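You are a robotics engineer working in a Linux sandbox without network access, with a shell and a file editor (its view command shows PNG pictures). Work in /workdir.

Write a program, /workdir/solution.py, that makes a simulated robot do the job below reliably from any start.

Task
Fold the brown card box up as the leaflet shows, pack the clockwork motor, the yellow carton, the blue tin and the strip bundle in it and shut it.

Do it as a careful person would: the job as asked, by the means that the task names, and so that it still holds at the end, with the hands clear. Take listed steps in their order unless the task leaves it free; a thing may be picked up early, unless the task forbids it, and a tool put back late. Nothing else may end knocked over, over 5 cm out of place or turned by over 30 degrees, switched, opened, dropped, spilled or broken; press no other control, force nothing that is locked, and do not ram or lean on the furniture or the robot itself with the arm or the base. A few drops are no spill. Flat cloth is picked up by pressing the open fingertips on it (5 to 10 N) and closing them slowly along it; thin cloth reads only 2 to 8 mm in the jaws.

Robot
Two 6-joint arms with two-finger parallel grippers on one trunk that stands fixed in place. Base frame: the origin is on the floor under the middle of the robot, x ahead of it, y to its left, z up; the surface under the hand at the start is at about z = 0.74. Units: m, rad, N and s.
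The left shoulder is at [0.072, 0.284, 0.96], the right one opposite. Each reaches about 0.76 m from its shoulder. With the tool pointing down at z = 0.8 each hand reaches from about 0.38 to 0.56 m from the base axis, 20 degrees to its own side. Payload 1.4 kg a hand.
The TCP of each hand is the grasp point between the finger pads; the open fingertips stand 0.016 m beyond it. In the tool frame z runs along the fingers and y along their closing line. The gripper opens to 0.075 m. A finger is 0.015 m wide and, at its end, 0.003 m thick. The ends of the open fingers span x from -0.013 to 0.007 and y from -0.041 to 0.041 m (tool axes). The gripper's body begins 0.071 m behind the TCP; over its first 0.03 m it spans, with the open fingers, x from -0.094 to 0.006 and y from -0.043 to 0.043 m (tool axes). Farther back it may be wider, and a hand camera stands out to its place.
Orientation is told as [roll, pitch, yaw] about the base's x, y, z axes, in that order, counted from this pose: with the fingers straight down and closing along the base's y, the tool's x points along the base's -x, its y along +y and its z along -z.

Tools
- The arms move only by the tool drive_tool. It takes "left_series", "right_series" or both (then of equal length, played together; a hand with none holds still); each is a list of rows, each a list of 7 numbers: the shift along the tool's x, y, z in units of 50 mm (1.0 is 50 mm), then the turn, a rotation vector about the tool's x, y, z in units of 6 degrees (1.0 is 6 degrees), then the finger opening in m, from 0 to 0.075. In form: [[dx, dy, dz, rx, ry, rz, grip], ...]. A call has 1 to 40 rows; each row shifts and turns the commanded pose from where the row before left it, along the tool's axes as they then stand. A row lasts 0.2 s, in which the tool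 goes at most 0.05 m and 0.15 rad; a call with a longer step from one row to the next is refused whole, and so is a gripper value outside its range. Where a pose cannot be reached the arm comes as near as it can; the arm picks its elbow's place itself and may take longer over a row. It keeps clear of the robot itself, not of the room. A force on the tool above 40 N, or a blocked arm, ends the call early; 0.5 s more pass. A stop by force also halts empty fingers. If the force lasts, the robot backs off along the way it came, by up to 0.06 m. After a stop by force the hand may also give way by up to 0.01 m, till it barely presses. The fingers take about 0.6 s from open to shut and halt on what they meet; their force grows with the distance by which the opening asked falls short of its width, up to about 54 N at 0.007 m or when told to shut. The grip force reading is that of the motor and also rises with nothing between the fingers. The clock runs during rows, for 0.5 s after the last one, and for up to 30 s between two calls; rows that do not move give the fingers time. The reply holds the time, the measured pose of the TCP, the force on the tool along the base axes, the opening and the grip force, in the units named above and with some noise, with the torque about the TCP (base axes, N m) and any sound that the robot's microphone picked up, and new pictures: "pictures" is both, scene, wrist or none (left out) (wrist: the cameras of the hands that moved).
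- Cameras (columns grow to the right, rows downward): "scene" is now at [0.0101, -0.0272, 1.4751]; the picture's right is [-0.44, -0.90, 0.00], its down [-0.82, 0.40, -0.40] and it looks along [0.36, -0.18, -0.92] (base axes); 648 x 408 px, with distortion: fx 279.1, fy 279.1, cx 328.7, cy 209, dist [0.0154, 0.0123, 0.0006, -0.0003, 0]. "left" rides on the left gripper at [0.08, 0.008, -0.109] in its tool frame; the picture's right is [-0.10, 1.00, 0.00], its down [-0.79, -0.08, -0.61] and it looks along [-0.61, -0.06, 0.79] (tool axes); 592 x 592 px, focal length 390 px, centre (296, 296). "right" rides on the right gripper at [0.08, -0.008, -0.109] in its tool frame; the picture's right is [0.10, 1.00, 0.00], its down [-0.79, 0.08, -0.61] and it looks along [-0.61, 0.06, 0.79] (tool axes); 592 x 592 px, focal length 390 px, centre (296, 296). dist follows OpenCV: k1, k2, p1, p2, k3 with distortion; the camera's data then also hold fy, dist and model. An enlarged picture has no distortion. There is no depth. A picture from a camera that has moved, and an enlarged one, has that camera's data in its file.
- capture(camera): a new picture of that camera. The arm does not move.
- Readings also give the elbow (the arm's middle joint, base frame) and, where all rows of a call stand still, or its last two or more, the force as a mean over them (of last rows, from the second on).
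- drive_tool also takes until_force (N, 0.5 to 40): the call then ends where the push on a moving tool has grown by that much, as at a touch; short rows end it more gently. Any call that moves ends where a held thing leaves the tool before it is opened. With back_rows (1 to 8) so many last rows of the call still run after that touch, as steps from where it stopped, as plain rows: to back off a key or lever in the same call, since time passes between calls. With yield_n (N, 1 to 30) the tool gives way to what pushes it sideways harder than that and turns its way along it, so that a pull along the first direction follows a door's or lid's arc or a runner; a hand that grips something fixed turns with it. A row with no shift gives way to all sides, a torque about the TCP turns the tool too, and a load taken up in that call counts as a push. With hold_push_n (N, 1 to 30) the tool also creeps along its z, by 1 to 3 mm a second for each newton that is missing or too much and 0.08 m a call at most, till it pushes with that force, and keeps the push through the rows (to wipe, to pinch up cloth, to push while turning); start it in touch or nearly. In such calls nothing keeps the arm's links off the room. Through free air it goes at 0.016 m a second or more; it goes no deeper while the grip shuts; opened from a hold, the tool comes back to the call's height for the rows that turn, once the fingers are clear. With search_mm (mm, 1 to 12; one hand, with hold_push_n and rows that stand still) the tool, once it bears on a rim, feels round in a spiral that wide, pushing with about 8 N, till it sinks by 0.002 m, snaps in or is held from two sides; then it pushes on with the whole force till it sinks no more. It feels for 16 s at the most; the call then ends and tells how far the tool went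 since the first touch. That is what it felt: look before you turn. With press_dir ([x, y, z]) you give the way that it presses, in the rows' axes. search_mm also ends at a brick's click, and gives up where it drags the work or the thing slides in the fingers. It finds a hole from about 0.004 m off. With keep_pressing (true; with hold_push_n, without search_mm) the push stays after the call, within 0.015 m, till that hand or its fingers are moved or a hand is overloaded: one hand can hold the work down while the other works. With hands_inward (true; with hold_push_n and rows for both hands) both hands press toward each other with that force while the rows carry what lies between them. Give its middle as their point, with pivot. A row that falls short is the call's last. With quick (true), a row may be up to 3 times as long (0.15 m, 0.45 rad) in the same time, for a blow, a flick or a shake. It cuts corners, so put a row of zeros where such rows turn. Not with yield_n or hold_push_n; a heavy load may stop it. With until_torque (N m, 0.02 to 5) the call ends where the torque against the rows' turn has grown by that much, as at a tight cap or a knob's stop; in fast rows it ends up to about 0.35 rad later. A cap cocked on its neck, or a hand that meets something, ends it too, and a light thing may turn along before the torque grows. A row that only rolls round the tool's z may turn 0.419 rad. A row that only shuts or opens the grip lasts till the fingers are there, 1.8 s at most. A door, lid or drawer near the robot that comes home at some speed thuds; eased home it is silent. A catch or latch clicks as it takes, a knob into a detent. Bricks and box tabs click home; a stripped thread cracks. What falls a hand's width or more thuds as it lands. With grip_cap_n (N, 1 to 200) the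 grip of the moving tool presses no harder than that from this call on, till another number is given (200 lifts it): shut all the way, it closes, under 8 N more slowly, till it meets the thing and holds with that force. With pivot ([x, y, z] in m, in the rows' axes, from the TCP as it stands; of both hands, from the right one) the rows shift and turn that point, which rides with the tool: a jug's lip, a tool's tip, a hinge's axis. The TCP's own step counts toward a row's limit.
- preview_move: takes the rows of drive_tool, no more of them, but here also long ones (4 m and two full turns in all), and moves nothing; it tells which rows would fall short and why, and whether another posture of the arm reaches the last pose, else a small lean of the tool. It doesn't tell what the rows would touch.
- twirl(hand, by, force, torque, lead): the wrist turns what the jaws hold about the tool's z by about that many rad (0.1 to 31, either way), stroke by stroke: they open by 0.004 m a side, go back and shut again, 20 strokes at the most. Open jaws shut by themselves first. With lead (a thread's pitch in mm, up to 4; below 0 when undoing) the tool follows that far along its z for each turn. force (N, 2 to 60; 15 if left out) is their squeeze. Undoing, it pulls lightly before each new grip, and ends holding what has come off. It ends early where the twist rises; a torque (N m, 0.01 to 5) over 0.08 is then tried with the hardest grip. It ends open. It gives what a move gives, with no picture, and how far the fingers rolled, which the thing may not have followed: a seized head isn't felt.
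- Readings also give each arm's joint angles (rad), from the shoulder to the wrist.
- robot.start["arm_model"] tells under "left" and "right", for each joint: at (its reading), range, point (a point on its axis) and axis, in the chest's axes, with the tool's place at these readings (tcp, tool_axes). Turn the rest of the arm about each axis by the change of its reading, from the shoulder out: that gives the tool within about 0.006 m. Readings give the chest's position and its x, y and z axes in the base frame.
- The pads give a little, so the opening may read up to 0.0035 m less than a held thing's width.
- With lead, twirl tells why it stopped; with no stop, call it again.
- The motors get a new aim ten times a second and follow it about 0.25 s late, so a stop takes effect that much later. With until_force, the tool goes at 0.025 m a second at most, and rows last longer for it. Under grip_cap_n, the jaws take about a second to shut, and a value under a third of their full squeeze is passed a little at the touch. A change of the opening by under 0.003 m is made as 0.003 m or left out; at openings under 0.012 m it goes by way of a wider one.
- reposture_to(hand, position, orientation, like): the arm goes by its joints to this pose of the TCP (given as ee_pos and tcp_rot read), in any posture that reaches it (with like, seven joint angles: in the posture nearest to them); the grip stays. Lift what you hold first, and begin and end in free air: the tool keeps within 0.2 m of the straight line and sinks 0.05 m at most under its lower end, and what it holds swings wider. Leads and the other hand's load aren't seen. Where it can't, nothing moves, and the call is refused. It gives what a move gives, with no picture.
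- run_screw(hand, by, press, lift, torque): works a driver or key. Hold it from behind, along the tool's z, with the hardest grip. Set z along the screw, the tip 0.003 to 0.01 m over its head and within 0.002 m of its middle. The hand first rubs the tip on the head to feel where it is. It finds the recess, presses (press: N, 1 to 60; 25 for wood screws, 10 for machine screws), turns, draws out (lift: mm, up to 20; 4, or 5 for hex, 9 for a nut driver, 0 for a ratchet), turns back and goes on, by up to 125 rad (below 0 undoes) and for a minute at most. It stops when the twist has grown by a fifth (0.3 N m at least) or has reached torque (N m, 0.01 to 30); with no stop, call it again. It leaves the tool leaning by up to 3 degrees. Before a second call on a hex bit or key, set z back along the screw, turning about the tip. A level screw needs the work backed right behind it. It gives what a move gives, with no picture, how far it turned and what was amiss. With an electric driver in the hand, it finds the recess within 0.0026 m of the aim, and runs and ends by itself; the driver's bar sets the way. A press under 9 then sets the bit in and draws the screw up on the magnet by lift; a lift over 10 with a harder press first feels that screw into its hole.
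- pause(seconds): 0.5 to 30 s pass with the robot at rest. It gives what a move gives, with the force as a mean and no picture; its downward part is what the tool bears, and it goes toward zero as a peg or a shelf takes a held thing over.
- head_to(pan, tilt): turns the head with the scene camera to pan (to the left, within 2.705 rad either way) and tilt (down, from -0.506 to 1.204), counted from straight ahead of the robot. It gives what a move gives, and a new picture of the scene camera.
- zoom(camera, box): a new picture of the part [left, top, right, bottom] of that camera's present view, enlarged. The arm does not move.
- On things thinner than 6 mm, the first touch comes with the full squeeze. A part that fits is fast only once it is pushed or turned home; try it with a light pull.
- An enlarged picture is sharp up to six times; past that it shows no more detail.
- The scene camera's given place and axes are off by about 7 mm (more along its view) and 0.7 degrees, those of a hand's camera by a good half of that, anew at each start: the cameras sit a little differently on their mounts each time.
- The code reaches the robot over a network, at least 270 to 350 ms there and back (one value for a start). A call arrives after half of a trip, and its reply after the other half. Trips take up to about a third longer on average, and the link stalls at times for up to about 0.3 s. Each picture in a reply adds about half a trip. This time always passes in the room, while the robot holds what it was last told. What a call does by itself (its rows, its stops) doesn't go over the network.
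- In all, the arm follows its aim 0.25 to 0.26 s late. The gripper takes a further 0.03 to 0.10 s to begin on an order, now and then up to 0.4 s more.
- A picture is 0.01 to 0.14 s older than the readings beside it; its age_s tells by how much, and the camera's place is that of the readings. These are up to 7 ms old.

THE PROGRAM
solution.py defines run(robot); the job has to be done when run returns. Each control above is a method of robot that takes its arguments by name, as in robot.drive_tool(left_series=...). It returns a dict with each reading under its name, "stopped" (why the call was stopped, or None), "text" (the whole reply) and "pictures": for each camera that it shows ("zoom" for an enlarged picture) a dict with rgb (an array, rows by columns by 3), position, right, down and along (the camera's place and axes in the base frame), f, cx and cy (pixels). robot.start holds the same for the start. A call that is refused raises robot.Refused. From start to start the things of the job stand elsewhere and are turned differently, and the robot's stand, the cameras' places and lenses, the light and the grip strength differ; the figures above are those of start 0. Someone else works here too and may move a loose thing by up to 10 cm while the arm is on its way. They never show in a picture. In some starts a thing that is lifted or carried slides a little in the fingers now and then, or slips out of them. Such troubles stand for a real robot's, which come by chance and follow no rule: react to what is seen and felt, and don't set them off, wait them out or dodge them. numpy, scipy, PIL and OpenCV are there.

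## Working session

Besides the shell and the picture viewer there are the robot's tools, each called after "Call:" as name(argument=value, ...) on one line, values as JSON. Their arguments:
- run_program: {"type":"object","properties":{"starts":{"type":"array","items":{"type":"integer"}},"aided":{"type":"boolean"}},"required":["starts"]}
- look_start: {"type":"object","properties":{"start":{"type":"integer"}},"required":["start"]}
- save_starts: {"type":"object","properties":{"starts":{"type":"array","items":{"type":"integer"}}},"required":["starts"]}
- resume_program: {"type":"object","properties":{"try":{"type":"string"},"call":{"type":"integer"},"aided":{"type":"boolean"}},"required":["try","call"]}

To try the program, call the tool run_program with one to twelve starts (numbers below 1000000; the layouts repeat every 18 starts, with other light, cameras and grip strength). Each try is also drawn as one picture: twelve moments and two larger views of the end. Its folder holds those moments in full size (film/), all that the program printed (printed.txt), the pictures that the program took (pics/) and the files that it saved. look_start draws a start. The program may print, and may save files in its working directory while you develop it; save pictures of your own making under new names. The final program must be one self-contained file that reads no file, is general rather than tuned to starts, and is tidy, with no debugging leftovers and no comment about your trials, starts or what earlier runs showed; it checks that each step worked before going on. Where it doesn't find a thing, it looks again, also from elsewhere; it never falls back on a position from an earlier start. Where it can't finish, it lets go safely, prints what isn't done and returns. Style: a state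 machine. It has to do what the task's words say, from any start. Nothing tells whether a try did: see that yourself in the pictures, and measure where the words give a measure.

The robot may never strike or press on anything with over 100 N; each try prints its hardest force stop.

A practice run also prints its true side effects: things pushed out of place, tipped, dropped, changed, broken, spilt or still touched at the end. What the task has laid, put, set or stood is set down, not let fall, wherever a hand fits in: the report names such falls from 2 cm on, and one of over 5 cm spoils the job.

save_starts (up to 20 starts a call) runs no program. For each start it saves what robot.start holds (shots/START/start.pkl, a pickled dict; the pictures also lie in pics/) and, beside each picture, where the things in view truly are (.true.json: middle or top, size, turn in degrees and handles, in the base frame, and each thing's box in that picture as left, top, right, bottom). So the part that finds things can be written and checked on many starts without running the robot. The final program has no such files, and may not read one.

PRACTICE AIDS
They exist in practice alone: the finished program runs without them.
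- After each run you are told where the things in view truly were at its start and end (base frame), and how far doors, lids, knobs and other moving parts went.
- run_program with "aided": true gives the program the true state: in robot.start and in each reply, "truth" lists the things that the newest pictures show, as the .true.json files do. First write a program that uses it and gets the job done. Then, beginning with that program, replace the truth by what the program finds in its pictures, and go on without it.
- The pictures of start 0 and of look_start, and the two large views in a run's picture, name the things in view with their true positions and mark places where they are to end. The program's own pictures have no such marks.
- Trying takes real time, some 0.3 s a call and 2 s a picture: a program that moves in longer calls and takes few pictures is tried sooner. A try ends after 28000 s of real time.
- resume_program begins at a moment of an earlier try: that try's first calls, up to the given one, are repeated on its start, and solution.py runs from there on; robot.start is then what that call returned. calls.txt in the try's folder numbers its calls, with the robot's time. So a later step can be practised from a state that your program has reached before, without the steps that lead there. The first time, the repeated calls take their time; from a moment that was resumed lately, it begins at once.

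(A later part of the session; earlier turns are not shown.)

```bash
cd /workdir && sed -n 1,360p prog/7_steps.py
```

```text
# ---------------------------------------------------------------- looking

SURVEY = ((90, 70, 0, 10, 0.23, 32), (110, 90, 30, 0, 0.3, 20), (100, 45, 20, 20, 0.33, 20), (90, 0, 25, 10, 0.3, 20),
          (120, 10, -5, 20, 0.28, 20), (30, 30, 10, 10, 0.23, 32))


def sight_of(rig, box, margin=0):
    corners = [box.at(x, y, z) for x in (-155 - margin, 155 + margin) for y in (-205 - margin, 340 + margin) for z in (0, 60)]
    view = rig.close_view(np.vstack([corners, card_points(box)]), 3)
    return Sight(view, rig.hidden(view), rig.leaflet)


def look(rig, *groups):
    """Measures the box's pose and the given creases; looks round wider if it is not where it was."""
    sight = sight_of(rig, rig.box)
    box = sight.fit(rig.box, groups)
    if sight.misfit(box) > 0.06:
        moved = sight_of(rig, rig.box, 130).search(rig.box)
        other = sight_of(rig, moved, 15)
        moved = other.fit(moved, groups)
        if other.misfit(moved) < sight.misfit(box):
            sight, box = other, moved
        if sight.misfit(box) > 0.25:
            raise Failed('the box cannot be made out')
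    rig.box = box
    return box.angles


def check_unmoved(rig):
    sight = sight_of(rig, rig.box)
    if sight.misfit(rig.box) > 0.1:
        raise Failed('the box has moved')


def looking_at(rig, hand, target, yaw, lean, pitch, distance, off_axis):
    """A pose near the one given from which the hand's camera has target this far off the fingers' direction, or None."""
    c, s = cos_sin(off_axis)
    other = links(rig, other_hand(hand), [rig.arms[other_hand(hand)].goal])

    def goal(*change):
        R = attitude(AHEAD, hand, *np.add((lean, pitch, yaw), change))
        return Goal(target - R @ ([0.08, 0, -0.125] + distance * np.array([-s, 0, c])), R, OPEN)

    def space(*change):
        return min(room(rig, hand, [goal(*change)], other, raised_card(rig.box)), goal(*change).p[2] - TABLE - 0.04)

    change = choose(space, (0, 10, -10, 20), (0, 10, -10, 20, -20, 30, -30), (0, 20, -20, 40, -40))
    return goal(*change) if space(*change) > 0.008 else None


def on_table(rig, place):
    beyond, along, _ = rig.leaflet.local(place) / 1000
    on_leaflet = beyond > 0.02 and abs(along) < LEAFLET + 0.5 * beyond
    return not on_leaflet and rig.edge - 0.02 < place[0] < 0.85 and -0.8 < place[1] < rig.wall + 0.05


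def survey(rig):
    """Finds the blank, the table, the leaflet and the things, and calibrates cameras and arms on the blank's outline."""
    first = rig.scene
    for hand in HANDS:
        park(rig, hand)
    for pan in (-0.1, -0.35, 0.15):
        rig.aim_head(pan, 1.1)
        box = find_blank(rig.scene)
        view = box and rig.close_view(blank_outline(box)[0])
        shots = [box and shot(rig, None, view, box)]
        if shots[0]:
            break
    else:
        raise Failed('the flat blank is not in view')
    rig.box = box = calibrate(rig, box, shots)
    shots = [shot(rig, None, view, box)]
    rig.leaflet = find_leaflet(rig.scene.moved(rig.scene_change), rig.hidden(rig.scene))
    for hand, arm in rig.arms.items():
        mounts = []
        for along, *pose in SURVEY:
            goal = looking_at(rig, hand, box.at(0, 70 - SIDE[hand] * along, 0), *pose)
            if goal is not None:
                travel(rig, hand, goal)
                view = rig.hand_view(hand)
                mounts.append(arm.measure_mount(view))
                shots.append(shot(rig, hand, view, box))
        arm.mount[:3] = np.mean([mount for mount in mounts if mount is not None] or [np.zeros(3)], 0)
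        park(rig, hand)
    shots = [found for found in shots if found]
    rig.box = calibrate(rig, box, shots)
    check_unmoved(rig)
    if min(sum(found[0] == hand for found in shots) for hand in HANDS) < 2:
        raise Failed('a hand camera saw too little of the blank')
    scene = rig.scene.moved(rig.scene_change)
    rig.leaflet = find_leaflet(scene, rig.hidden(scene))
    rig.edge, end = table_extent(scene)
    rig.wall = max(rig.wall, end)
    for name in SIZES:
        found = [measure_thing(view, name, partial(on_table, rig)) for view in (scene, first)]
        if any(found):
            rig.things[name] = max(filter(None, found), key=lambda sighting: sighting[1])[0]


# ---------------------------------------------------------------- holding and shifting the box

RIM = np.vstack([np.c_[EDGES[name][0][::3], np.zeros(len(EDGES[name][0][::3]))] for name in PANELS])
FINGER_ROOM = np.array([(0, -215, 0), (0, -250, 0), (0, 350, 0), (0, 385, 0), (165, 20, 0), (-165, -25, 0)])
STANCES = ((25, 15, 35, 5, 45), (0, 10, -10, 20, -20, 30), (90, 70, 110, 50, 130))


def table_edge(rig, box):
    """How far the table reaches toward the robot from the middle of the base, across the near side (mm)."""
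    return box.local(np.array([rig.edge, box.at(150, 20, 0)[1], TABLE]))[0]


def awkwardness(rig, box, things):
    """How badly a place suits the folding. A flat blank also needs room for the finger that first lifts its near edge."""
    flat = rig.box.angles['near'] < 40
    x, y, yaw = box.pose
    rim, edge = box.on('base', RIM), table_edge(rig, box)
    leaflet = 1000 * leaflet_distance(rig, rim).min()
    gaps = [1000 * things.query(points[:, :2], distance_upper_bound=0.03)[0].min() for points in (rim, box.on('base', FINGER_ROOM))]
    shortfalls = [(6, (372 if flat else 345) - 1000 * x), (2, 1000 * x - 460), (6, 6 - leaflet), (0.3 if flat else 2, 28 - leaflet),
                  (3, 100 - edge), (3 * flat, min(edge - 124, 178 - edge)), (2, 12 - gaps[0]), (0.7, 25 - gaps[1])]
    return 200 * abs(x - 0.41) + 100 * abs(y + 0.01) + 2 * abs(yaw - 180) + sum(weight * max(short, 0) for weight, short in shortfalls)


def slide(rig, target, push=8.0):
    """Draws the blank over the table with a fingertip of each hand."""
    start, tracks = rig.box, {}
    for hand, y in (('left', -45), ('right', 200)):
        way = (target.at(0, y, 0) - start.at(0, y, 0))
        pull = 0.5 * push * way / (np.linalg.norm(way) + 0.005)

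        def track(*stance):
            steps = [finger(Box(*(start.pose + t * (target.pose - start.pose))), hand, (0, y, CARD), *stance, force=(0, 0, -push))
                     for t in np.linspace(0, 1, 5)]
            return steps[:1] + [goal.but(force=goal.force + pull) for goal in steps]

        other = links(rig, 'left', tracks['left'][::5]) if tracks else None
        tracks[hand] = track(*choose(lambda *stance: room(rig, hand, track(*stance)[::5], other, raised_card(start)), *STANCES))
    for hand in HANDS:
        perform(rig, hand, [Stroke(above(tracks[hand][0], 0.09), above(tracks[hand][0], 0.02))])
    check_unmoved(rig)
    rig.move(tracks, pace=0.012, rest=1)
    rig.move({hand: [Goal(arm.p + height * Z, arm.goal.R) for height in (0.003, 0.09)] for hand, arm in rig.arms.items()}, pace=0.02)
    rig.box = Box(*(start.pose + 0.85 * (target.pose - start.pose)), start.angles)
    for hand in HANDS:
        park(rig, hand)
    look(rig)


def place_blank(rig, slack):
    things = cKDTree(thing_points(rig.things)[:, :2])
    places = [Box(x, y, yaw) for x in np.arange(0.345, 0.475, 0.005) for y in np.arange(-0.13, 0.12, 0.02) for yaw in (175, 180, 185)]
    target = min(places, key=lambda place: awkwardness(rig, place, things))
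    for _ in range(6):
        if awkwardness(rig, rig.box, things) < awkwardness(rig, target, things) + slack:
            return
        slide(rig, target)


def hold_down(rig, hand, goal):
    perform(rig, hand, [Stroke(above(goal, 0.09), above(goal, 0.015))])
    check_unmoved(rig)
    rig.move({hand: [above(goal, 0.004), goal]}, pace=0.02)


def lift_off(rig, hand):
    goal = rig.arms[hand].goal
    rig.move({hand: [above(goal, 0.005), above(goal, 0.09)]})
    park(rig, hand)


def work_on_base(rig, strokes, ways, *shapes, brace=0.0):
    """The left hand does its strokes while the right one presses the base down. The shapes are those the card goes through."""
    def hold(x, y, *stance):
        return finger(rig.box, 'right', (x, y, CARD), *stance, force=(0, 0, -17))

    card = raised_card(rig.box, *map(rig.box.folded, shapes))
    way, stance = arrange(rig, 'left', strokes, ways, hold, ((-15, 0, 15), (45, 60, 30), (30, 40, 20, 48), *STANCES[1:]), card)
    hold_down(rig, 'right', hold(*stance))
    rig.move({'right': [hold(*stance).but(force=rig.box.R @ [brace, 0, -17])]})
    perform(rig, 'left', strokes(*way))
    rig.box = rig.box.folded(shapes[-1])
    park(rig, 'left')
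    lift_off(rig, 'right')


def on_front_wall(box, pitch=15, lean=0, z=22, grip=0.0, force=FREE):
    R = attitude(box, 'left', lean, pitch, 0)
    return Goal(box.at(10, -78.2, z) + 0.003 * R[:, 0], R, grip, box.R @ np.array(force, float))


def grasp_front_wall(rig, pitch):
    grasp = partial(on_front_wall, rig.box, pitch)
    perform(rig, 'left', [Stroke(grasp(z=110, grip=0.05), grasp(z=75, grip=0.05))])
    check_unmoved(rig)
    play(rig, 'left', [Stroke(grasp(grip=0.05)), Stroke(grasp(grip=0.014), grasp(), rest=2, grips=True)])


def release_front_wall(rig):
    goal = rig.arms['left'].goal.but(force=FREE)
    rig.move({'left': [goal, goal.but(grip=0.035), goal.but(grip=0.035), above(goal, 0.08, grip=0.035)]}, pace=0.025)
    park(rig, 'left')


def work_on_tray(rig, strokes, ways, shape):
    """The right hand does its strokes while the left one holds the tray down by its front wall."""
    def hold(pitch):
        return on_front_wall(rig.box, pitch, force=(0, 0, -16))

    way, stance = arrange(rig, 'right', strokes, ways, hold, ((15, 25, 5, 35, -5),), NOTHING)
    grasp_front_wall(rig, *stance)
    rig.move({'left': [hold(*stance)]}, rest=1)
    look(rig)
    perform(rig, 'right', strokes(*way))
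    rig.box = rig.box.folded(shape)
    park(rig, 'right')
    release_front_wall(rig)


# ---------------------------------------------------------------- folding the tray


def raise_near_side(rig):
    """Tips the blank up about its far crease, which starts that crease; then grips the near side and folds it in the air."""
    place_blank(rig, 14)
    box = rig.box
    overhangs = table_edge(rig, box) < 145

    def rim(lean, x, z, pitch=8, grip=0.04, force=FREE):
        return finger(box, 'right', (x, 20, z), lean, pitch, 90, grip, force, X)

    def lift(lean, grip, tilt, pitch, depth, push, bears=True):
        (c, s), (along, sideways) = cos_sin(tilt), cos_sin(pitch)
        force = push * np.array([-c, 0, -s]) + bears * min(1.5, 0.07 * tilt + 0.3) * np.array([-s, 0, c])
        return rim(lean, -91.5 + 238 * c - depth * sideways, 238 * s - depth * along, pitch, grip, force)

    def grasp(lean, tilt, fold, grip=0.0, up=23, force=FREE):
        (c, s), (along, rise) = cos_sin(tilt), cos_sin(tilt + fold)
        point = (-91.5 + 183 * c + up * along, 20, 1.5 + 183 * s + up * rise)
        return finger(box, 'right', point, lean, 90 - tilt - fold, 90, grip, force)

    def tip_up(lean):
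        low, drag, scoop = -8 if overhangs else -2.5, partial(lift, lean, 0.04), partial(lift, lean - 3, 0.06)
        return [Stroke(rim(lean, 156, 80), rim(lean, 156, 10)),
                Stroke(rim(lean, 156, 0), lands=not overhangs),
                Stroke(rim(lean, 156, low), rim(lean, 141, low), rim(lean, 145, low, force=(-6, 0, -1)), pace=0.006),
                Stroke(*[drag(tilt, 8, 0, min(11, 7 + tilt / 6)) for tilt in (4, 9, 15, 22, 30, 36)], pace=0.015),
                Stroke(*[drag(tilt, 8, 0, 4, False) for tilt in (30, 20)], rim(lean, 150, 60, 10), rim(lean, 160, 30, 12, 0.06), pace=0.022),
                Stroke(*[rim(lean, x, low + 1.5, 12, 0.06, (-push, 0, 0)) for x, push in ((156, 0), (141, 0), (143, 4))], pace=0.01),
                Stroke(*[scoop(*k) for k in ((8, 25, 5, 4), (15, 45, 10, 4), (22, 50, 28, 1), (32, 52, 30, 0), (42, 48, 32, 0), (55, 35, 32, 0))],
                       pace=0.015),
                Stroke(lift(lean - 3, 0.0, 55, 35, 32, 0), rest=2, grips=True)]

    def fold(lean):
        at = partial(grasp, lean)
        return [Stroke(*[at(*k, force=(0, 0, -2)) for k in ((25, 45), (8, 75), (0, 100), (0, 120), (0, 129))], pace=0.025, rest=5),
                Stroke(at(0, 110), at(0, 80), at(0, 80, 0.03), at(0, 80, 0.03, 80), pace=0.025)]

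    def hold(y, *stance):
        return finger(box, 'left', (-120, y, CARD), *stance, force=(0, 0, -15))

    crease = box.at(-91.5, 0, 0)
    tipped = (card_points(box) - crease) @ turn(box.R @ Y, -52).T + crease
    way, stance = arrange(rig, 'right', tip_up, ((28, 35, 22, 42),), hold, ((0, -20, 20), STANCES[0], (10, 0, 20, 30), STANCES[2]),
                          tipped[tipped[:, 2] > TABLE + 0.05])
    hold_down(rig, 'left', hold(*stance))
    rig.move({'left': [hold(*stance).but(force=box.R @ [2, 0, -15])]})
    perform(rig, 'right', tip_up(*way))
    lean, = choose(lambda lean: room(rig, 'right', key_goals(fold(lean))), (25, 35, 45))
    rig.move({'left': [above(hold(*stance), 0.005), above(hold(*stance), 0.07).but(shift=box.R @ [0, -0.07, 0])],
              'right': [grasp(way[0], 50, 6), grasp(lean, 42, 15)]})
    park(rig, 'left')
    play(rig, 'right', fold(lean))
    rig.box = box.folded({'near': 68, 'far': 26})
    park(rig, 'right')


def side_push(box, side, y, turns, angle, force=0.0, gap=0.0):
    return against(box.folded({side: angle}), side, (134 if side == 'near' else -134, y), attitude(box, 'left', *turns), force, gap)


def crease_side(rig, side):
    """Presses a side far past upright and keeps it there, so that it springs back to upright."""
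    place_blank(rig, 40)
    box, start = rig.box, rig.box.angles[side]

    def strokes(y, lean, pitch, yaw):
        push = partial(side_push, box, side, y, (lean, pitch, yaw))

        def shove(angle, gap=0):
            (c, s), (along, sideways), (ahead, up) = cos_sin(angle), cos_sin(pitch + 7), cos_sin(min(90 - angle, 20))
            point = (-94.5 - 55.3 * c - 1.5 * s - 14 * sideways - gap, y, max(1.5 + 55.3 * s - 1.5 * c - 14 * along, 3))
            force = min(5.5, 0.2 * (angle - start)) * np.array([ahead, 0, up]) / (ahead * s + up * c)
            return finger(box, 'left', point, lean, pitch, yaw, force=force)

        if side == 'far' and start < 55:
            first, rise = shove(start, 10), [shove(angle) for angle in np.linspace(start, 90, 7)] + [push(120, 5)]
        else:
            first, rise = push(start - 8, gap=10), [push(angle, (angle - start) / 20) for angle in np.linspace(start, 130, 4)]
        return [Stroke(above(first, 0.07), first), Stroke(*rise, pace=0.015),
                Stroke(push(135, 4), push(142, 10), push(152, 15), pace=0.012, rest=20),
                Stroke(push(135, 3), push(110), push(80, gap=10), above(push(80, gap=10), 0.06), pace=0.025)]

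    pitches = (5, 10, 15, 20, 25) if side == 'far' else (15, 25, 5, -5)
    ears = {side + ' front ear': -18, side + ' back ear': -18}
    work_on_base(rig, strokes, ((-25, -40), (30, 20, 40), pitches, (90, 105, 75)), {side: 140}, ears | {side: 87}, brace=-3 * (side == 'far'))


def right_side(rig, side):
    """Brings a side upright again that the folding of its ear has pushed outward."""
    box = rig.box

    def strokes(y, *turns):
        push = partial(side_push, box, side, y, turns)
        return [Stroke(above(push(72, gap=10), 0.06), push(72, gap=10)), Stroke(push(82), push(97, 3), pace=0.012, rest=3),
                Stroke(push(85, gap=10), above(push(85, gap=10), 0.06), pace=0.025)]

    work_on_base(rig, strokes, ((-25, -40), (30, 20, 40), (15, 25, 5, -5), (90, 105, 75)), {side: 87})


def ear_strokes(box, hand, ear, spot, start, *turns):
    """Pushes an ear round, low down so that its side stays upright, and keeps it far past square."""
    def push(angle, force=None, gap=0):
        force = np.clip(0.08 * (angle - start), 0, 1.5) if force is None else force
        return against(box.folded({ear: angle}), ear, spot, attitude(box, hand, *turns), force, gap)

    return [Stroke(above(push(start, gap=14), 0.08), push(start, gap=14)),
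            Stroke(*map(push, np.linspace(start, 152, 10)), pace=0.015, rest=20),
            Stroke(push(120, 0.5), push(95, 0), push(78, 0, 6), above(push(78, 0, 6), 0.08), pace=0.025)]


def fold_front_ear(rig, side):
    box, ear = rig.box, side + ' front ear'
    start = -25 if box.angles[ear] < 15 else box.angles[ear] - 15
    yaws = (90, 110, 70) if side == 'near' else (30, 10, 50)
    strokes = partial(ear_strokes, box, 'left', ear, (102 if side == 'near' else -102, -127), start)
    work_on_base(rig, strokes, ((45, 35, 55), (10, 20, 0), yaws), {ear: 85})


def raise_front_wall(rig):
    """Drags the front edge up till its creases give, scoops it, and stands the wall up."""
    box = rig.box

    def strokes(pitch):
        def at(y, z, lean, grip, force=FREE):
            return lengthwise(box, 'left', y, z, lean, pitch, grip, force)

        def rim(y, z, lean=8, force=FREE):
            return lengthwise(box, 'left', y, z, lean, pitch - 15, 0.04, force)

        def drag(angle, lean, push, bears=True):
            c, s = cos_sin(angle)
            force = push * np.array([0, c, -s]) + bears * min(2.5, 0.15 * angle + 0.3) * np.array([0, s, c])
            return rim(-81.5 - 115 * c, 115 * s, lean, force)

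        def chain(front, top, grip=0.0, push=0, depth=28):
            _, y, z = box.local(box.folded({'front': front, 'top': top, 'inner': 0}).on('inner', (0, -197 + depth, CARD / 2)))
            c, s = cos_sin(front)
            return at(y, z, 90 - front - top, grip, (0, push * s, push * c))

        return [Stroke(rim(-207, 90), rim(-207, 10)), Stroke(rim(-207, 0), lands=True),
```

```bash
cd /workdir && sed -n 360,669p prog/7_steps.py
```

```text
        return [Stroke(rim(-207, 90), rim(-207, 10)), Stroke(rim(-207, 0), lands=True),
                Stroke(rim(-207, -2), rim(-191, -2.5), rim(-195, -2.5, force=(0, 6, -1)), pace=0.006),
                Stroke(*[drag(angle, 8 - angle / 5, min(9, 7 + angle / 8)) for angle in (4, 9, 15, 22, 32)], pace=0.01, rest=2),
                Stroke(drag(20, 4, 4, False), drag(10, 4, 1, False), rim(-210, 20), at(-215, 20, 45, 0.05), at(-210, 1, 45, 0.05), pace=0.025),
                Stroke(at(-192, 1, 45, 0.05), at(-180, 6, 48, 0.05), at(-168, 16, 48, 0.05), chain(0, 45, 0.05), chain(0, 45),
                       pace=0.01, rest=2, grips=True),
                Stroke(*[chain(front, top, 0, push) for front, top, push in ((15, 40, 4), (35, 35, 4), (60, 30, 3), (80, 25, 2), (87, 25, 2))],
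                       pace=0.015),
                Stroke(chain(70, 25), chain(55, 25, 0.04), chain(55, 25, 0.04, depth=-25), pace=0.015)]

    work_on_base(rig, strokes, ((15, 25, 35),), {'front': 90, 'top': 25}, {'front': 46, 'top': 18, 'inner': 0})


def lock_front_wall(rig):
    """Rolls the inner wall over the ears, pinches it flat against the front wall and presses its tabs into their slots."""
    box = rig.box
    _, out, up = box.local(box.on('inner', (0, -197, 0)))

    def strokes(pitch, yaw):
        def at(y, z, lean, grip, force=FREE):
            return lengthwise(box, 'left', y, z, lean, pitch, grip, force, Y)

        def press(z, force=0):
            return finger(box, 'left', (0, -76.5, z), 0, pitch - 15, yaw, force=(0, 0, -force))

        roll = ((-120, 90, 20, 0.06, (0, 1, 0)), (-85, 95, 15, 0.06, (0, 2, 0)), (-58, 86, 10, 0.06, (0, 2, -1)), (-44, 70, 5, 0.06, (0, 0, -3)),
                (-42, 56, 5, 0.06, (0, -1, -4)), (-43, 42, 0, 0.06, (0, -2, -5)), (-48, 30, 0, 0.055, (0, -3, -5)))
        pinch = ((-56, 16, 0, 0.04, (0, 0, -3)), (-62, 10, 0, 0.028, (0, 0, -1)), (-66, 6, 0, 0.021), (-70, 4, 0, 0.015))
        return [Stroke(at(out - 25, up + 40, 25, 0.06), at(out - 15, up - 14, 25, 0.06)),
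                *[Stroke(at(*k), pace=0.012, rest=1) for k in roll], *[Stroke(at(*k), pace=0.012, rest=2) for k in pinch],
                Stroke(at(-76, 4, 0, 0.0), pace=0.012, rest=4, grips=True),
                Stroke(at(-63, 26, 0, 0.03), at(-63, 100, 0, 0.03), pace=0.02), Stroke(press(100), press(70), pace=0.03),
                Stroke(press(58, 4), press(58, 12), press(58, 30), pace=0.012, rest=4), Stroke(press(60), press(100))]

    locked = {crease: 90 for crease in ('front', 'top', 'inner', 'near', 'far', 'near front ear', 'far front ear')}
    work_on_base(rig, strokes, ((15, 25, 35), (90, 60)), locked)


def fold_back_ear(rig, side):
    """One open finger keeps the back wall flat while the other nudges the ear over it; then the ear is pushed round."""
    s, ear = 1 if side == 'near' else -1, side + ' back ear'
    start = rig.box.angles[ear]

    def strokes(slant, *turns):
        def nudge(x, y, z=CARD, push=0.0, press=0.0):
            return finger(rig.box, 'right', (s * x, y, z), slant, -11 * s, 90, 0.045, (-s * push, 0, -press), -s * X)

        over = [Stroke(nudge(82, 122, 90), nudge(82, 122, 12)),
                Stroke(*[nudge(x, 122, push=push, press=3.5) for x, push in ((82, 0), (60, 2.5), (40, 3.5))], pace=0.012),
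                Stroke(nudge(8, 110, 8, 2), pace=0.012, rest=4), Stroke(nudge(45, 124, 12), nudge(45, 124, 85))]
        return over * int(start < 25) + ear_strokes(rig.box, 'right', ear, (s * 106, 125), max(5, start - 15), *turns)

    work_on_tray(rig, strokes, ((40, 30, 48), (45, 35, 55), (10, 20, 0), (90, 120, 60, 30, 0)), {ear: 92})


def on_flap(box, slant, back, lid, flap, grip=0.0, depth=18, push=0.0):
    c, s = cos_sin(back + lid)
    return clamp(box.folded({'back': back, 'lid': lid, 'flap': flap}), 'flap', (0, 336 - depth), 1, slant, grip, (0, push * c, push * s))


def raise_back_wall(rig):
    """Drags the lid's end up till the creases give, scoops it, and creases the back wall and the lid by it."""
    def strokes(pitch):
        def at(y, z, lean):
            return lengthwise(rig.box, 'right', y, z, lean, pitch, 0.05)

        def rim(y, z, force=FREE):
            return lengthwise(rig.box, 'right', y, z, 8, pitch - 15, 0.04, force)

        def drag(angle, push, bears=True):
            c, s = cos_sin(angle)
            return rim(81.5 + 252 * c, 252 * s, push * np.array([0, -c, -s]) + bears * min(1.5, 0.1 * angle + 0.3) * np.array([0, -s, c]))

        chain = partial(on_flap, rig.box, -pitch, depth=28)
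        return [Stroke(rim(346, 90), rim(346, 10)), Stroke(rim(346, 0), lands=True),
                Stroke(rim(346, -2), rim(330, -2.5), rim(334, -2.5, (0, -4, -1)), pace=0.006),
                Stroke(*[drag(angle, min(7, 5 + angle / 10)) for angle in (4, 9, 15, 22, 30, 38)], pace=0.012, rest=4),
                Stroke(drag(25, 3, False), drag(15, 1, False), rim(355, 60), at(355, 20, 45), at(350, 1, 45), pace=0.025),
                Stroke(at(332, 1, 45), at(320, 8, 48), at(308, 25, 50), at(290, 70, 52), chain(25, 12, 0, 0.05), chain(25, 12, 0),
                       pace=0.015, rest=2, grips=True),
                Stroke(chain(40, 8, 0, push=2), chain(55, 4, 0, push=3), chain(70, 0, 0, push=3), chain(88, -4, -12, push=2), pace=0.02, rest=15),
                Stroke(chain(65, 20, 0), chain(45, 45, 0), chain(25, 65, 0), pace=0.02, rest=15),
                Stroke(chain(32, 45, 0), chain(32, 32, 0, 0.05), chain(32, 32, 0, 0.05, depth=-25), pace=0.025)]

    work_on_tray(rig, strokes, ((15, 25, 35),), {'back': 28, 'lid': 27})


# ---------------------------------------------------------------- folding the lid


def wing_strokes(box, side, slant, twist, end_slope):
    """Grips a wing from the lid's end and rolls the hand about its crease."""
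    s, wing, slope = 1 if side == 'near' else -1, side + ' wing', box.angles['back'] + box.angles['lid']
    start = box.angles[wing] * (box.angles[wing] > 25)

    def grasp(angle, depth=19, grip=0.0, rise=None):
        rise = (end_slope - slope) * (angle - start) / (150 - start) if rise is None else rise
        return clamp(box.folded({wing: angle, 'back': box.angles['back'] + rise}), wing, (s * 114, 272 - depth), -s, -s * slant, grip)

    first = max(start, twist)
    return [Stroke(*[grasp(start, depth, 0.06).but(R=grasp(first).R) for depth in (-35, 19)], pace=0.02),
            Stroke(grasp(first), rest=2, grips=True), Stroke(*map(grasp, np.linspace(first, 150, 7)[1:]), pace=0.02, rest=20),
            Stroke(grasp(120), grasp(95), grasp(92, 19, 0.04, 0), grasp(92, -30, 0.04, 0), pace=0.02)]


def flap_strokes(box, slant):
    """Folds the flap only so far that it springs back short of square: its push on the front wall keeps the lid shut."""
    chain, now = partial(on_flap, box, slant), [box.angles[crease] for crease in ('back', 'lid', 'flap')]
    return [Stroke(chain(*now, 0.06, -30), chain(*now, 0.06), pace=0.02), Stroke(chain(*now), rest=2, grips=True),
            Stroke(*[chain(*k) for k in ((20, 20, 30), (14, 12, 65), (8, 5, 100), (2, 0, 135)) if k[2] > now[2]], pace=0.02, rest=18),
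            Stroke(chain(4, 4, 100), chain(8, 8, 80), chain(8, 8, 78, 0.05), chain(8, 8, 78, 0.05, -40), pace=0.02)]


def lid_push(box, pitch, yaw, back, lid, along, lean, force=0.0):
    return against(box.folded({'back': back, 'lid': lid}), 'lid', (0, 136.7 + along), attitude(box, 'right', lean, pitch, yaw), force)


def lid_strokes(box, pitch, yaw):
    """Gets under the lid and pushes it over till its flap hangs above the front wall."""
    under = [finger(box, 'right', (0, y, z), 50, pitch, yaw) for y, z in ((335, 120), (320, 8), (275, 8))]
    rise = ((20, 10, 115, 50), (40, 10, 110, 50), (62, 10, 90, 50), (80, 10, 70, 45, 1), (90, 12, 60, 40, 1.5), (90, 30, 70, 38, 1.5))
    return [Stroke(*under[:2]), Stroke(under[2], *[lid_push(box, pitch, yaw, *k) for k in rise], pace=0.02),
            *[Stroke(lid_push(box, pitch, yaw, *k), pace=0.015, rest=1) for k in ((90, 48, 85, 32, 2.5), (90, 62, 95, 25, 3))]]


def turn_tray(rig):
    """Takes the tray by its front wall to where the right hand reaches both wings, the flap and the back of the lid."""
    things = thing_points(rig.things)
    tree = cKDTree(things)

    def space(*pose):
        box = Box(*pose, rig.box.angles | {'back': 28, 'lid': 27})
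        card = np.vstack([card_points(box), card_points(box.folded({'back': 2, 'lid': 0, 'near wing': 85, 'far wing': 85}))])
        work = wing_strokes(box, 'near', 8, 30, 55) + wing_strokes(box, 'far', 8, 0, 55) + flap_strokes(box, -15) + lid_strokes(box, 22, 0)
        return min(leaflet_distance(rig, card).min(), tree.query(card)[0].min(), box.origin[0] - rig.edge - 0.06,
                   room(rig, 'left', [on_front_wall(box, 25), finger(box, 'left', (0, -100, 3), 45, 12, 0)], avoid=things),
                   room(rig, 'right', key_goals(work)[::2], avoid=things - 0.01 * Z))

    target = np.array(choose(space, (0.43, 0.41, 0.45, 0.39, 0.37), (0.035, 0.0, 0.07, -0.035, -0.07, 0.1, -0.1), (160, 170, 150, 180)))
    for _ in range(3):
        start = rig.box
        if (np.abs(start.pose - target) < (0.01, 0.015, 4)).all():
            return
        way = [Box(*(start.pose + t * (target - start.pose)), start.angles) for t in np.linspace(0, 1, 5)]
        pitch, = choose(lambda pitch: room(rig, 'left', [on_front_wall(box, pitch) for box in way[::2]]), (15, 25, 5, 35))
        grasp_front_wall(rig, pitch)
        rig.move({'left': [on_front_wall(box, pitch) for box in way]}, pace=0.02, spin=0.05, rest=1)
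        rig.box = way[-1]
        release_front_wall(rig)
        look(rig)


def fold_wing(rig, side):
    def strokes(*way):
        return wing_strokes(rig.box, side, *way)

    work_on_tray(rig, strokes, ((8, 20, 35), (0, 15, 30), (55, 70, 40)), {side + ' wing': 85})


def fold_flap(rig):
    work_on_tray(rig, lambda slant: flap_strokes(rig.box, slant), ((-15, -25, -5, -35),), {'back': 25, 'lid': 10, 'flap': 76})


def shut_lid(rig):
    """The right hand pushes the lid over; the left one backs the tray up, then tucks the flap in behind the front wall."""
    box = rig.box

    def left(pitch, y, z, force=FREE, lean=45):
        return finger(box, 'left', (0, y, z), lean, pitch, 0, force=force)

    way, stance = arrange(rig, 'right', partial(lid_strokes, box), ((12, 22, 32), (0, 25, 50)),
                          lambda pitch: left(pitch, -95, 0, (0, 0, -12)), ((12, 22, 2, 32),), NOTHING)
    left, push = partial(left, *stance), partial(lid_push, box, *way, 90)
    perform(rig, 'left', [Stroke(left(-102, 90), left(-102, 12))])
    check_unmoved(rig)
    rig.move({'left': [left(-86, 6), left(-86, 0, (0, 0, -12))]}, pace=0.015)
    perform(rig, 'right', lid_strokes(box, *way))
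    rig.move({'left': [left(-86, 4), left(-105, 30), left(-105, 68), left(-108, 104), left(-90, 103)]}, pace=0.02)
    rig.move({'left': [left(-76, 95, (0, 0.5, 0)), left(-66, 88, (0, 1.5, 0))]}, pace=0.01, rest=1)
    for lid, y, z in ((71, -67, 76), (79, -72, 68)):
        rig.move({'left': [left(y, z, (0, 1.5, 0))], 'right': [push(lid, 95, 22, 3.5)]}, pace=0.01, rest=1)
    rig.move({'left': [left(-90, 80), left(-170, 130, lean=20)], 'right': [push(81, 95, 22, 3.5), push(90, 95, 22, 6)]}, pace=0.015, rest=20)
    rig.box = box.folded({'back': 90, 'lid': 90, 'flap': 88})
    lift_off(rig, 'right')
    park(rig, 'left')
    rig.robot.pause(seconds=4)


# ---------------------------------------------------------------- packing

SQUEEZE = {'clockwork motor': 20, 'yellow carton': 9, 'blue tin': 14, 'strip bundle': 12}
CORNERS = ((-1, 1), (-1, -1), (1, 1), (1, -1))


def in_tray(rig, thing):
    return bool((np.abs(rig.box.local(thing.origin)[:2]) < (85, 75)).all())


def head_sighting(rig, name):
    found = spot_thing(rig.wide_view(), name, partial(on_table, rig))
    view = found and rig.close_view([found[0] + (x, y, 0) for x in (-0.08, 0.08) for y in (-0.08, 0.08)])
    return found and measure_thing(view, name, partial(on_table, rig))


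def find_thing(rig, name):
    """Looks for a thing with the head camera, then again with each arm elsewhere, then with the hands' cameras."""
    found = head_sighting(rig, name)
    for hand in HANDS:
        if not found:
            travel(rig, hand, Goal((0.33, 0.06 * SIDE[hand], 1.03), attitude(AHEAD, hand, 0, 15, 0), OPEN))
            found = head_sighting(rig, name)
            park(rig, hand)
    for hand in HANDS:
        for x, y in ((0.3, 0.45), (0.3, 0.2), (0.45, 0.1), (0.6, 0.2), (0.55, 0.5)):
            goal = not found and looking_at(rig, hand, np.array([x, SIDE[hand] * y, TABLE]), 20, 10, 0, 0.38, 42)
            if goal:
                travel(rig, hand, goal)
                found = measure_thing(rig.arms[hand].true_view(rig.hand_view(hand)), name, partial(on_table, rig))
        park(rig, hand)
    if not found:
        raise Failed(f'the {name} is not to be seen')
    rig.things[name] = found[0]
    return found[0]


def grasp_of(name, thing, spin, pitch, lean, floor=0.0):
    """A goal for the jaws round a thing, opened 5 mm a side."""
    length, width, height = SIZES[name]
    R = thing.R @ turn(Z, spin) @ turn(Y, pitch) @ turn(X, lean) @ DOWN
    tip = 4 + 7 * abs(cos_sin(pitch)[1])
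    p = thing.at(0, 0, floor + height / 2) + R[:, 2] * (height / 2 - tip) / 1000 / -R[2, 2] + 0.003 * R[:, 0]
    return Goal(p, R, min(((length if spin % 180 == 90 else width) + 10) / 1000, OPEN))


def places_in_tray(rig, name):
    """Poses for a thing in the free corners of the tray, clear of where the wings and the flap come down."""
    taken = {tuple(np.sign(rig.box.local(thing.origin)[:2] - (0, 4))) for other, thing in rig.things.items() if other != name and in_tray(rig, thing)}
    for corner in [corner for corner in CORNERS if corner not in taken]:
        for yaw in range(0, 360, 15):
            half = np.abs(corners_of(name) @ turn(Z, yaw).T).max(0)[:2]
            if (half < (42, 37)).all():
                x, y = corner * np.minimum(half + 10, (78, 68) - half) + (0, 4)
                yield Box(*rig.box.at(x, y, 0)[:2], rig.box.pose[2] + yaw)


def plan_packing(rig, hand, name, thing):
    """A way to hold the thing and a place for it in the tray, such that the arm has room at both."""
    length, width, _ = SIZES[name]
    avoid = np.vstack([raised_card(rig.box), thing_points({other: pose for other, pose in rig.things.items() if other != name})])
    spins = range(0, 360, 30) if length == width else (0, 180, 90, 270)[:2 + 2 * (length < 66)]

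    def space(goal, enough):
        return min(room(rig, hand, [goal, above(goal, 0.08)], avoid=avoid), enough) - enough

    holds = [(spin, pitch, lean) for spin in spins for pitch in range(-48, 49, 8) for lean in (0, 8, -8)]
    merits = {hold: space(grasp_of(name, thing, *hold).but(grip=OPEN), 0.012) - 1e-4 * abs(hold[1]) - 4e-4 * abs(hold[2])
              - 0.006 * (length != width and hold[0] % 180 == 90) for hold in holds}
    places, best = list(places_in_tray(rig, name)), (-np.inf,)
    for hold in sorted(holds, key=merits.get, reverse=True)[:14]:
        if merits[hold] > best[0] + 0.001:
            merit, place = max(((space(grasp_of(name, place, *hold, CARD), 0.01), place) for place in places), key=lambda pair: pair[0])
            best = max(best, (merits[hold] + merit, hold, place), key=lambda plan: plan[0])
    return best[1:]


def set_down(rig, hand, goal):
    """Lowers what the hand holds till it stands, and only then opens."""
    shut = goal.but(grip=0.0)
    travel(rig, hand, above(shut, 0.085), load=0.035)
    rig.move({hand: [above(shut, 0.012)]}, pace=0.02, carrying=True)
    rig.move({hand: [shut.but(shift=-0.002 * Z, force=-Z)]}, pace=0.008, rest=1, carrying=True)
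    if rig.arms[hand].p[2] > goal.p[2] + 0.03:
        rig.move({hand: [above(shut, 0.085)]}, carrying=True)
        raise Failed('the thing has met something on its way down')
    rig.move({hand: [goal]}, rest=3, grip_cap_n=200)
    rig.move({hand: [above(goal, 0.09)]}, pace=0.025)


def pack(rig, name):
    thing, arm = rig.things[name], rig.arms['left' if rig.things[name].origin[1] > -0.03 else 'right']
    hand = arm.hand
    for _ in range(4):
        hold, place = plan_packing(rig, hand, name, thing)
        travel(rig, hand, above(grasp_of(name, thing, *hold), 0.07, grip=OPEN), rest=1)
        found = measure_thing(arm.true_view(rig.hand_view(hand)), name, lambda spot: np.linalg.norm(spot - thing.origin) < 0.15)
        if found is None:
            raise Failed(f'the {name} is no longer there')
        turned = ((found[0].pose[2] - thing.pose[2] + 90) % 180 - 90) * (SIZES[name][0] != SIZES[name][1])
        settled = np.linalg.norm(found[0].origin - thing.origin) < 0.015 and abs(turned) < 12
        rig.things[name] = thing = Box(*found[0].pose[:2], thing.pose[2] + turned)
        if settled:
            break
    take = grasp_of(name, thing, *hold)
    rig.move({hand: [above(take, 0.035, grip=OPEN), take.but(grip=OPEN)]}, pace=0.015, rest=1)
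    if arm.p[2] > take.p[2] + 0.011:
        raise Failed(f'a finger has landed on the {name}')
    rig.move({hand: [take.but(grip=0.0)]}, rest=6, grip_cap_n=SQUEEZE[name])
    try:
        rig.move({hand: [above(take, 0.07, grip=0.0)]}, pace=0.02, carrying=True)
        if arm.opening < 0.005:
            raise Failed(f'the jaws did not get the {name}')
        set_down(rig, hand, grasp_of(name, place, *hold, CARD))
    except Failed:
        rig.move({hand: [arm.goal.but(grip=0.0)]}, rest=3)
        if arm.opening > 0.005:
            set_down(rig, hand, take)
        raise
    park(rig, hand)
```

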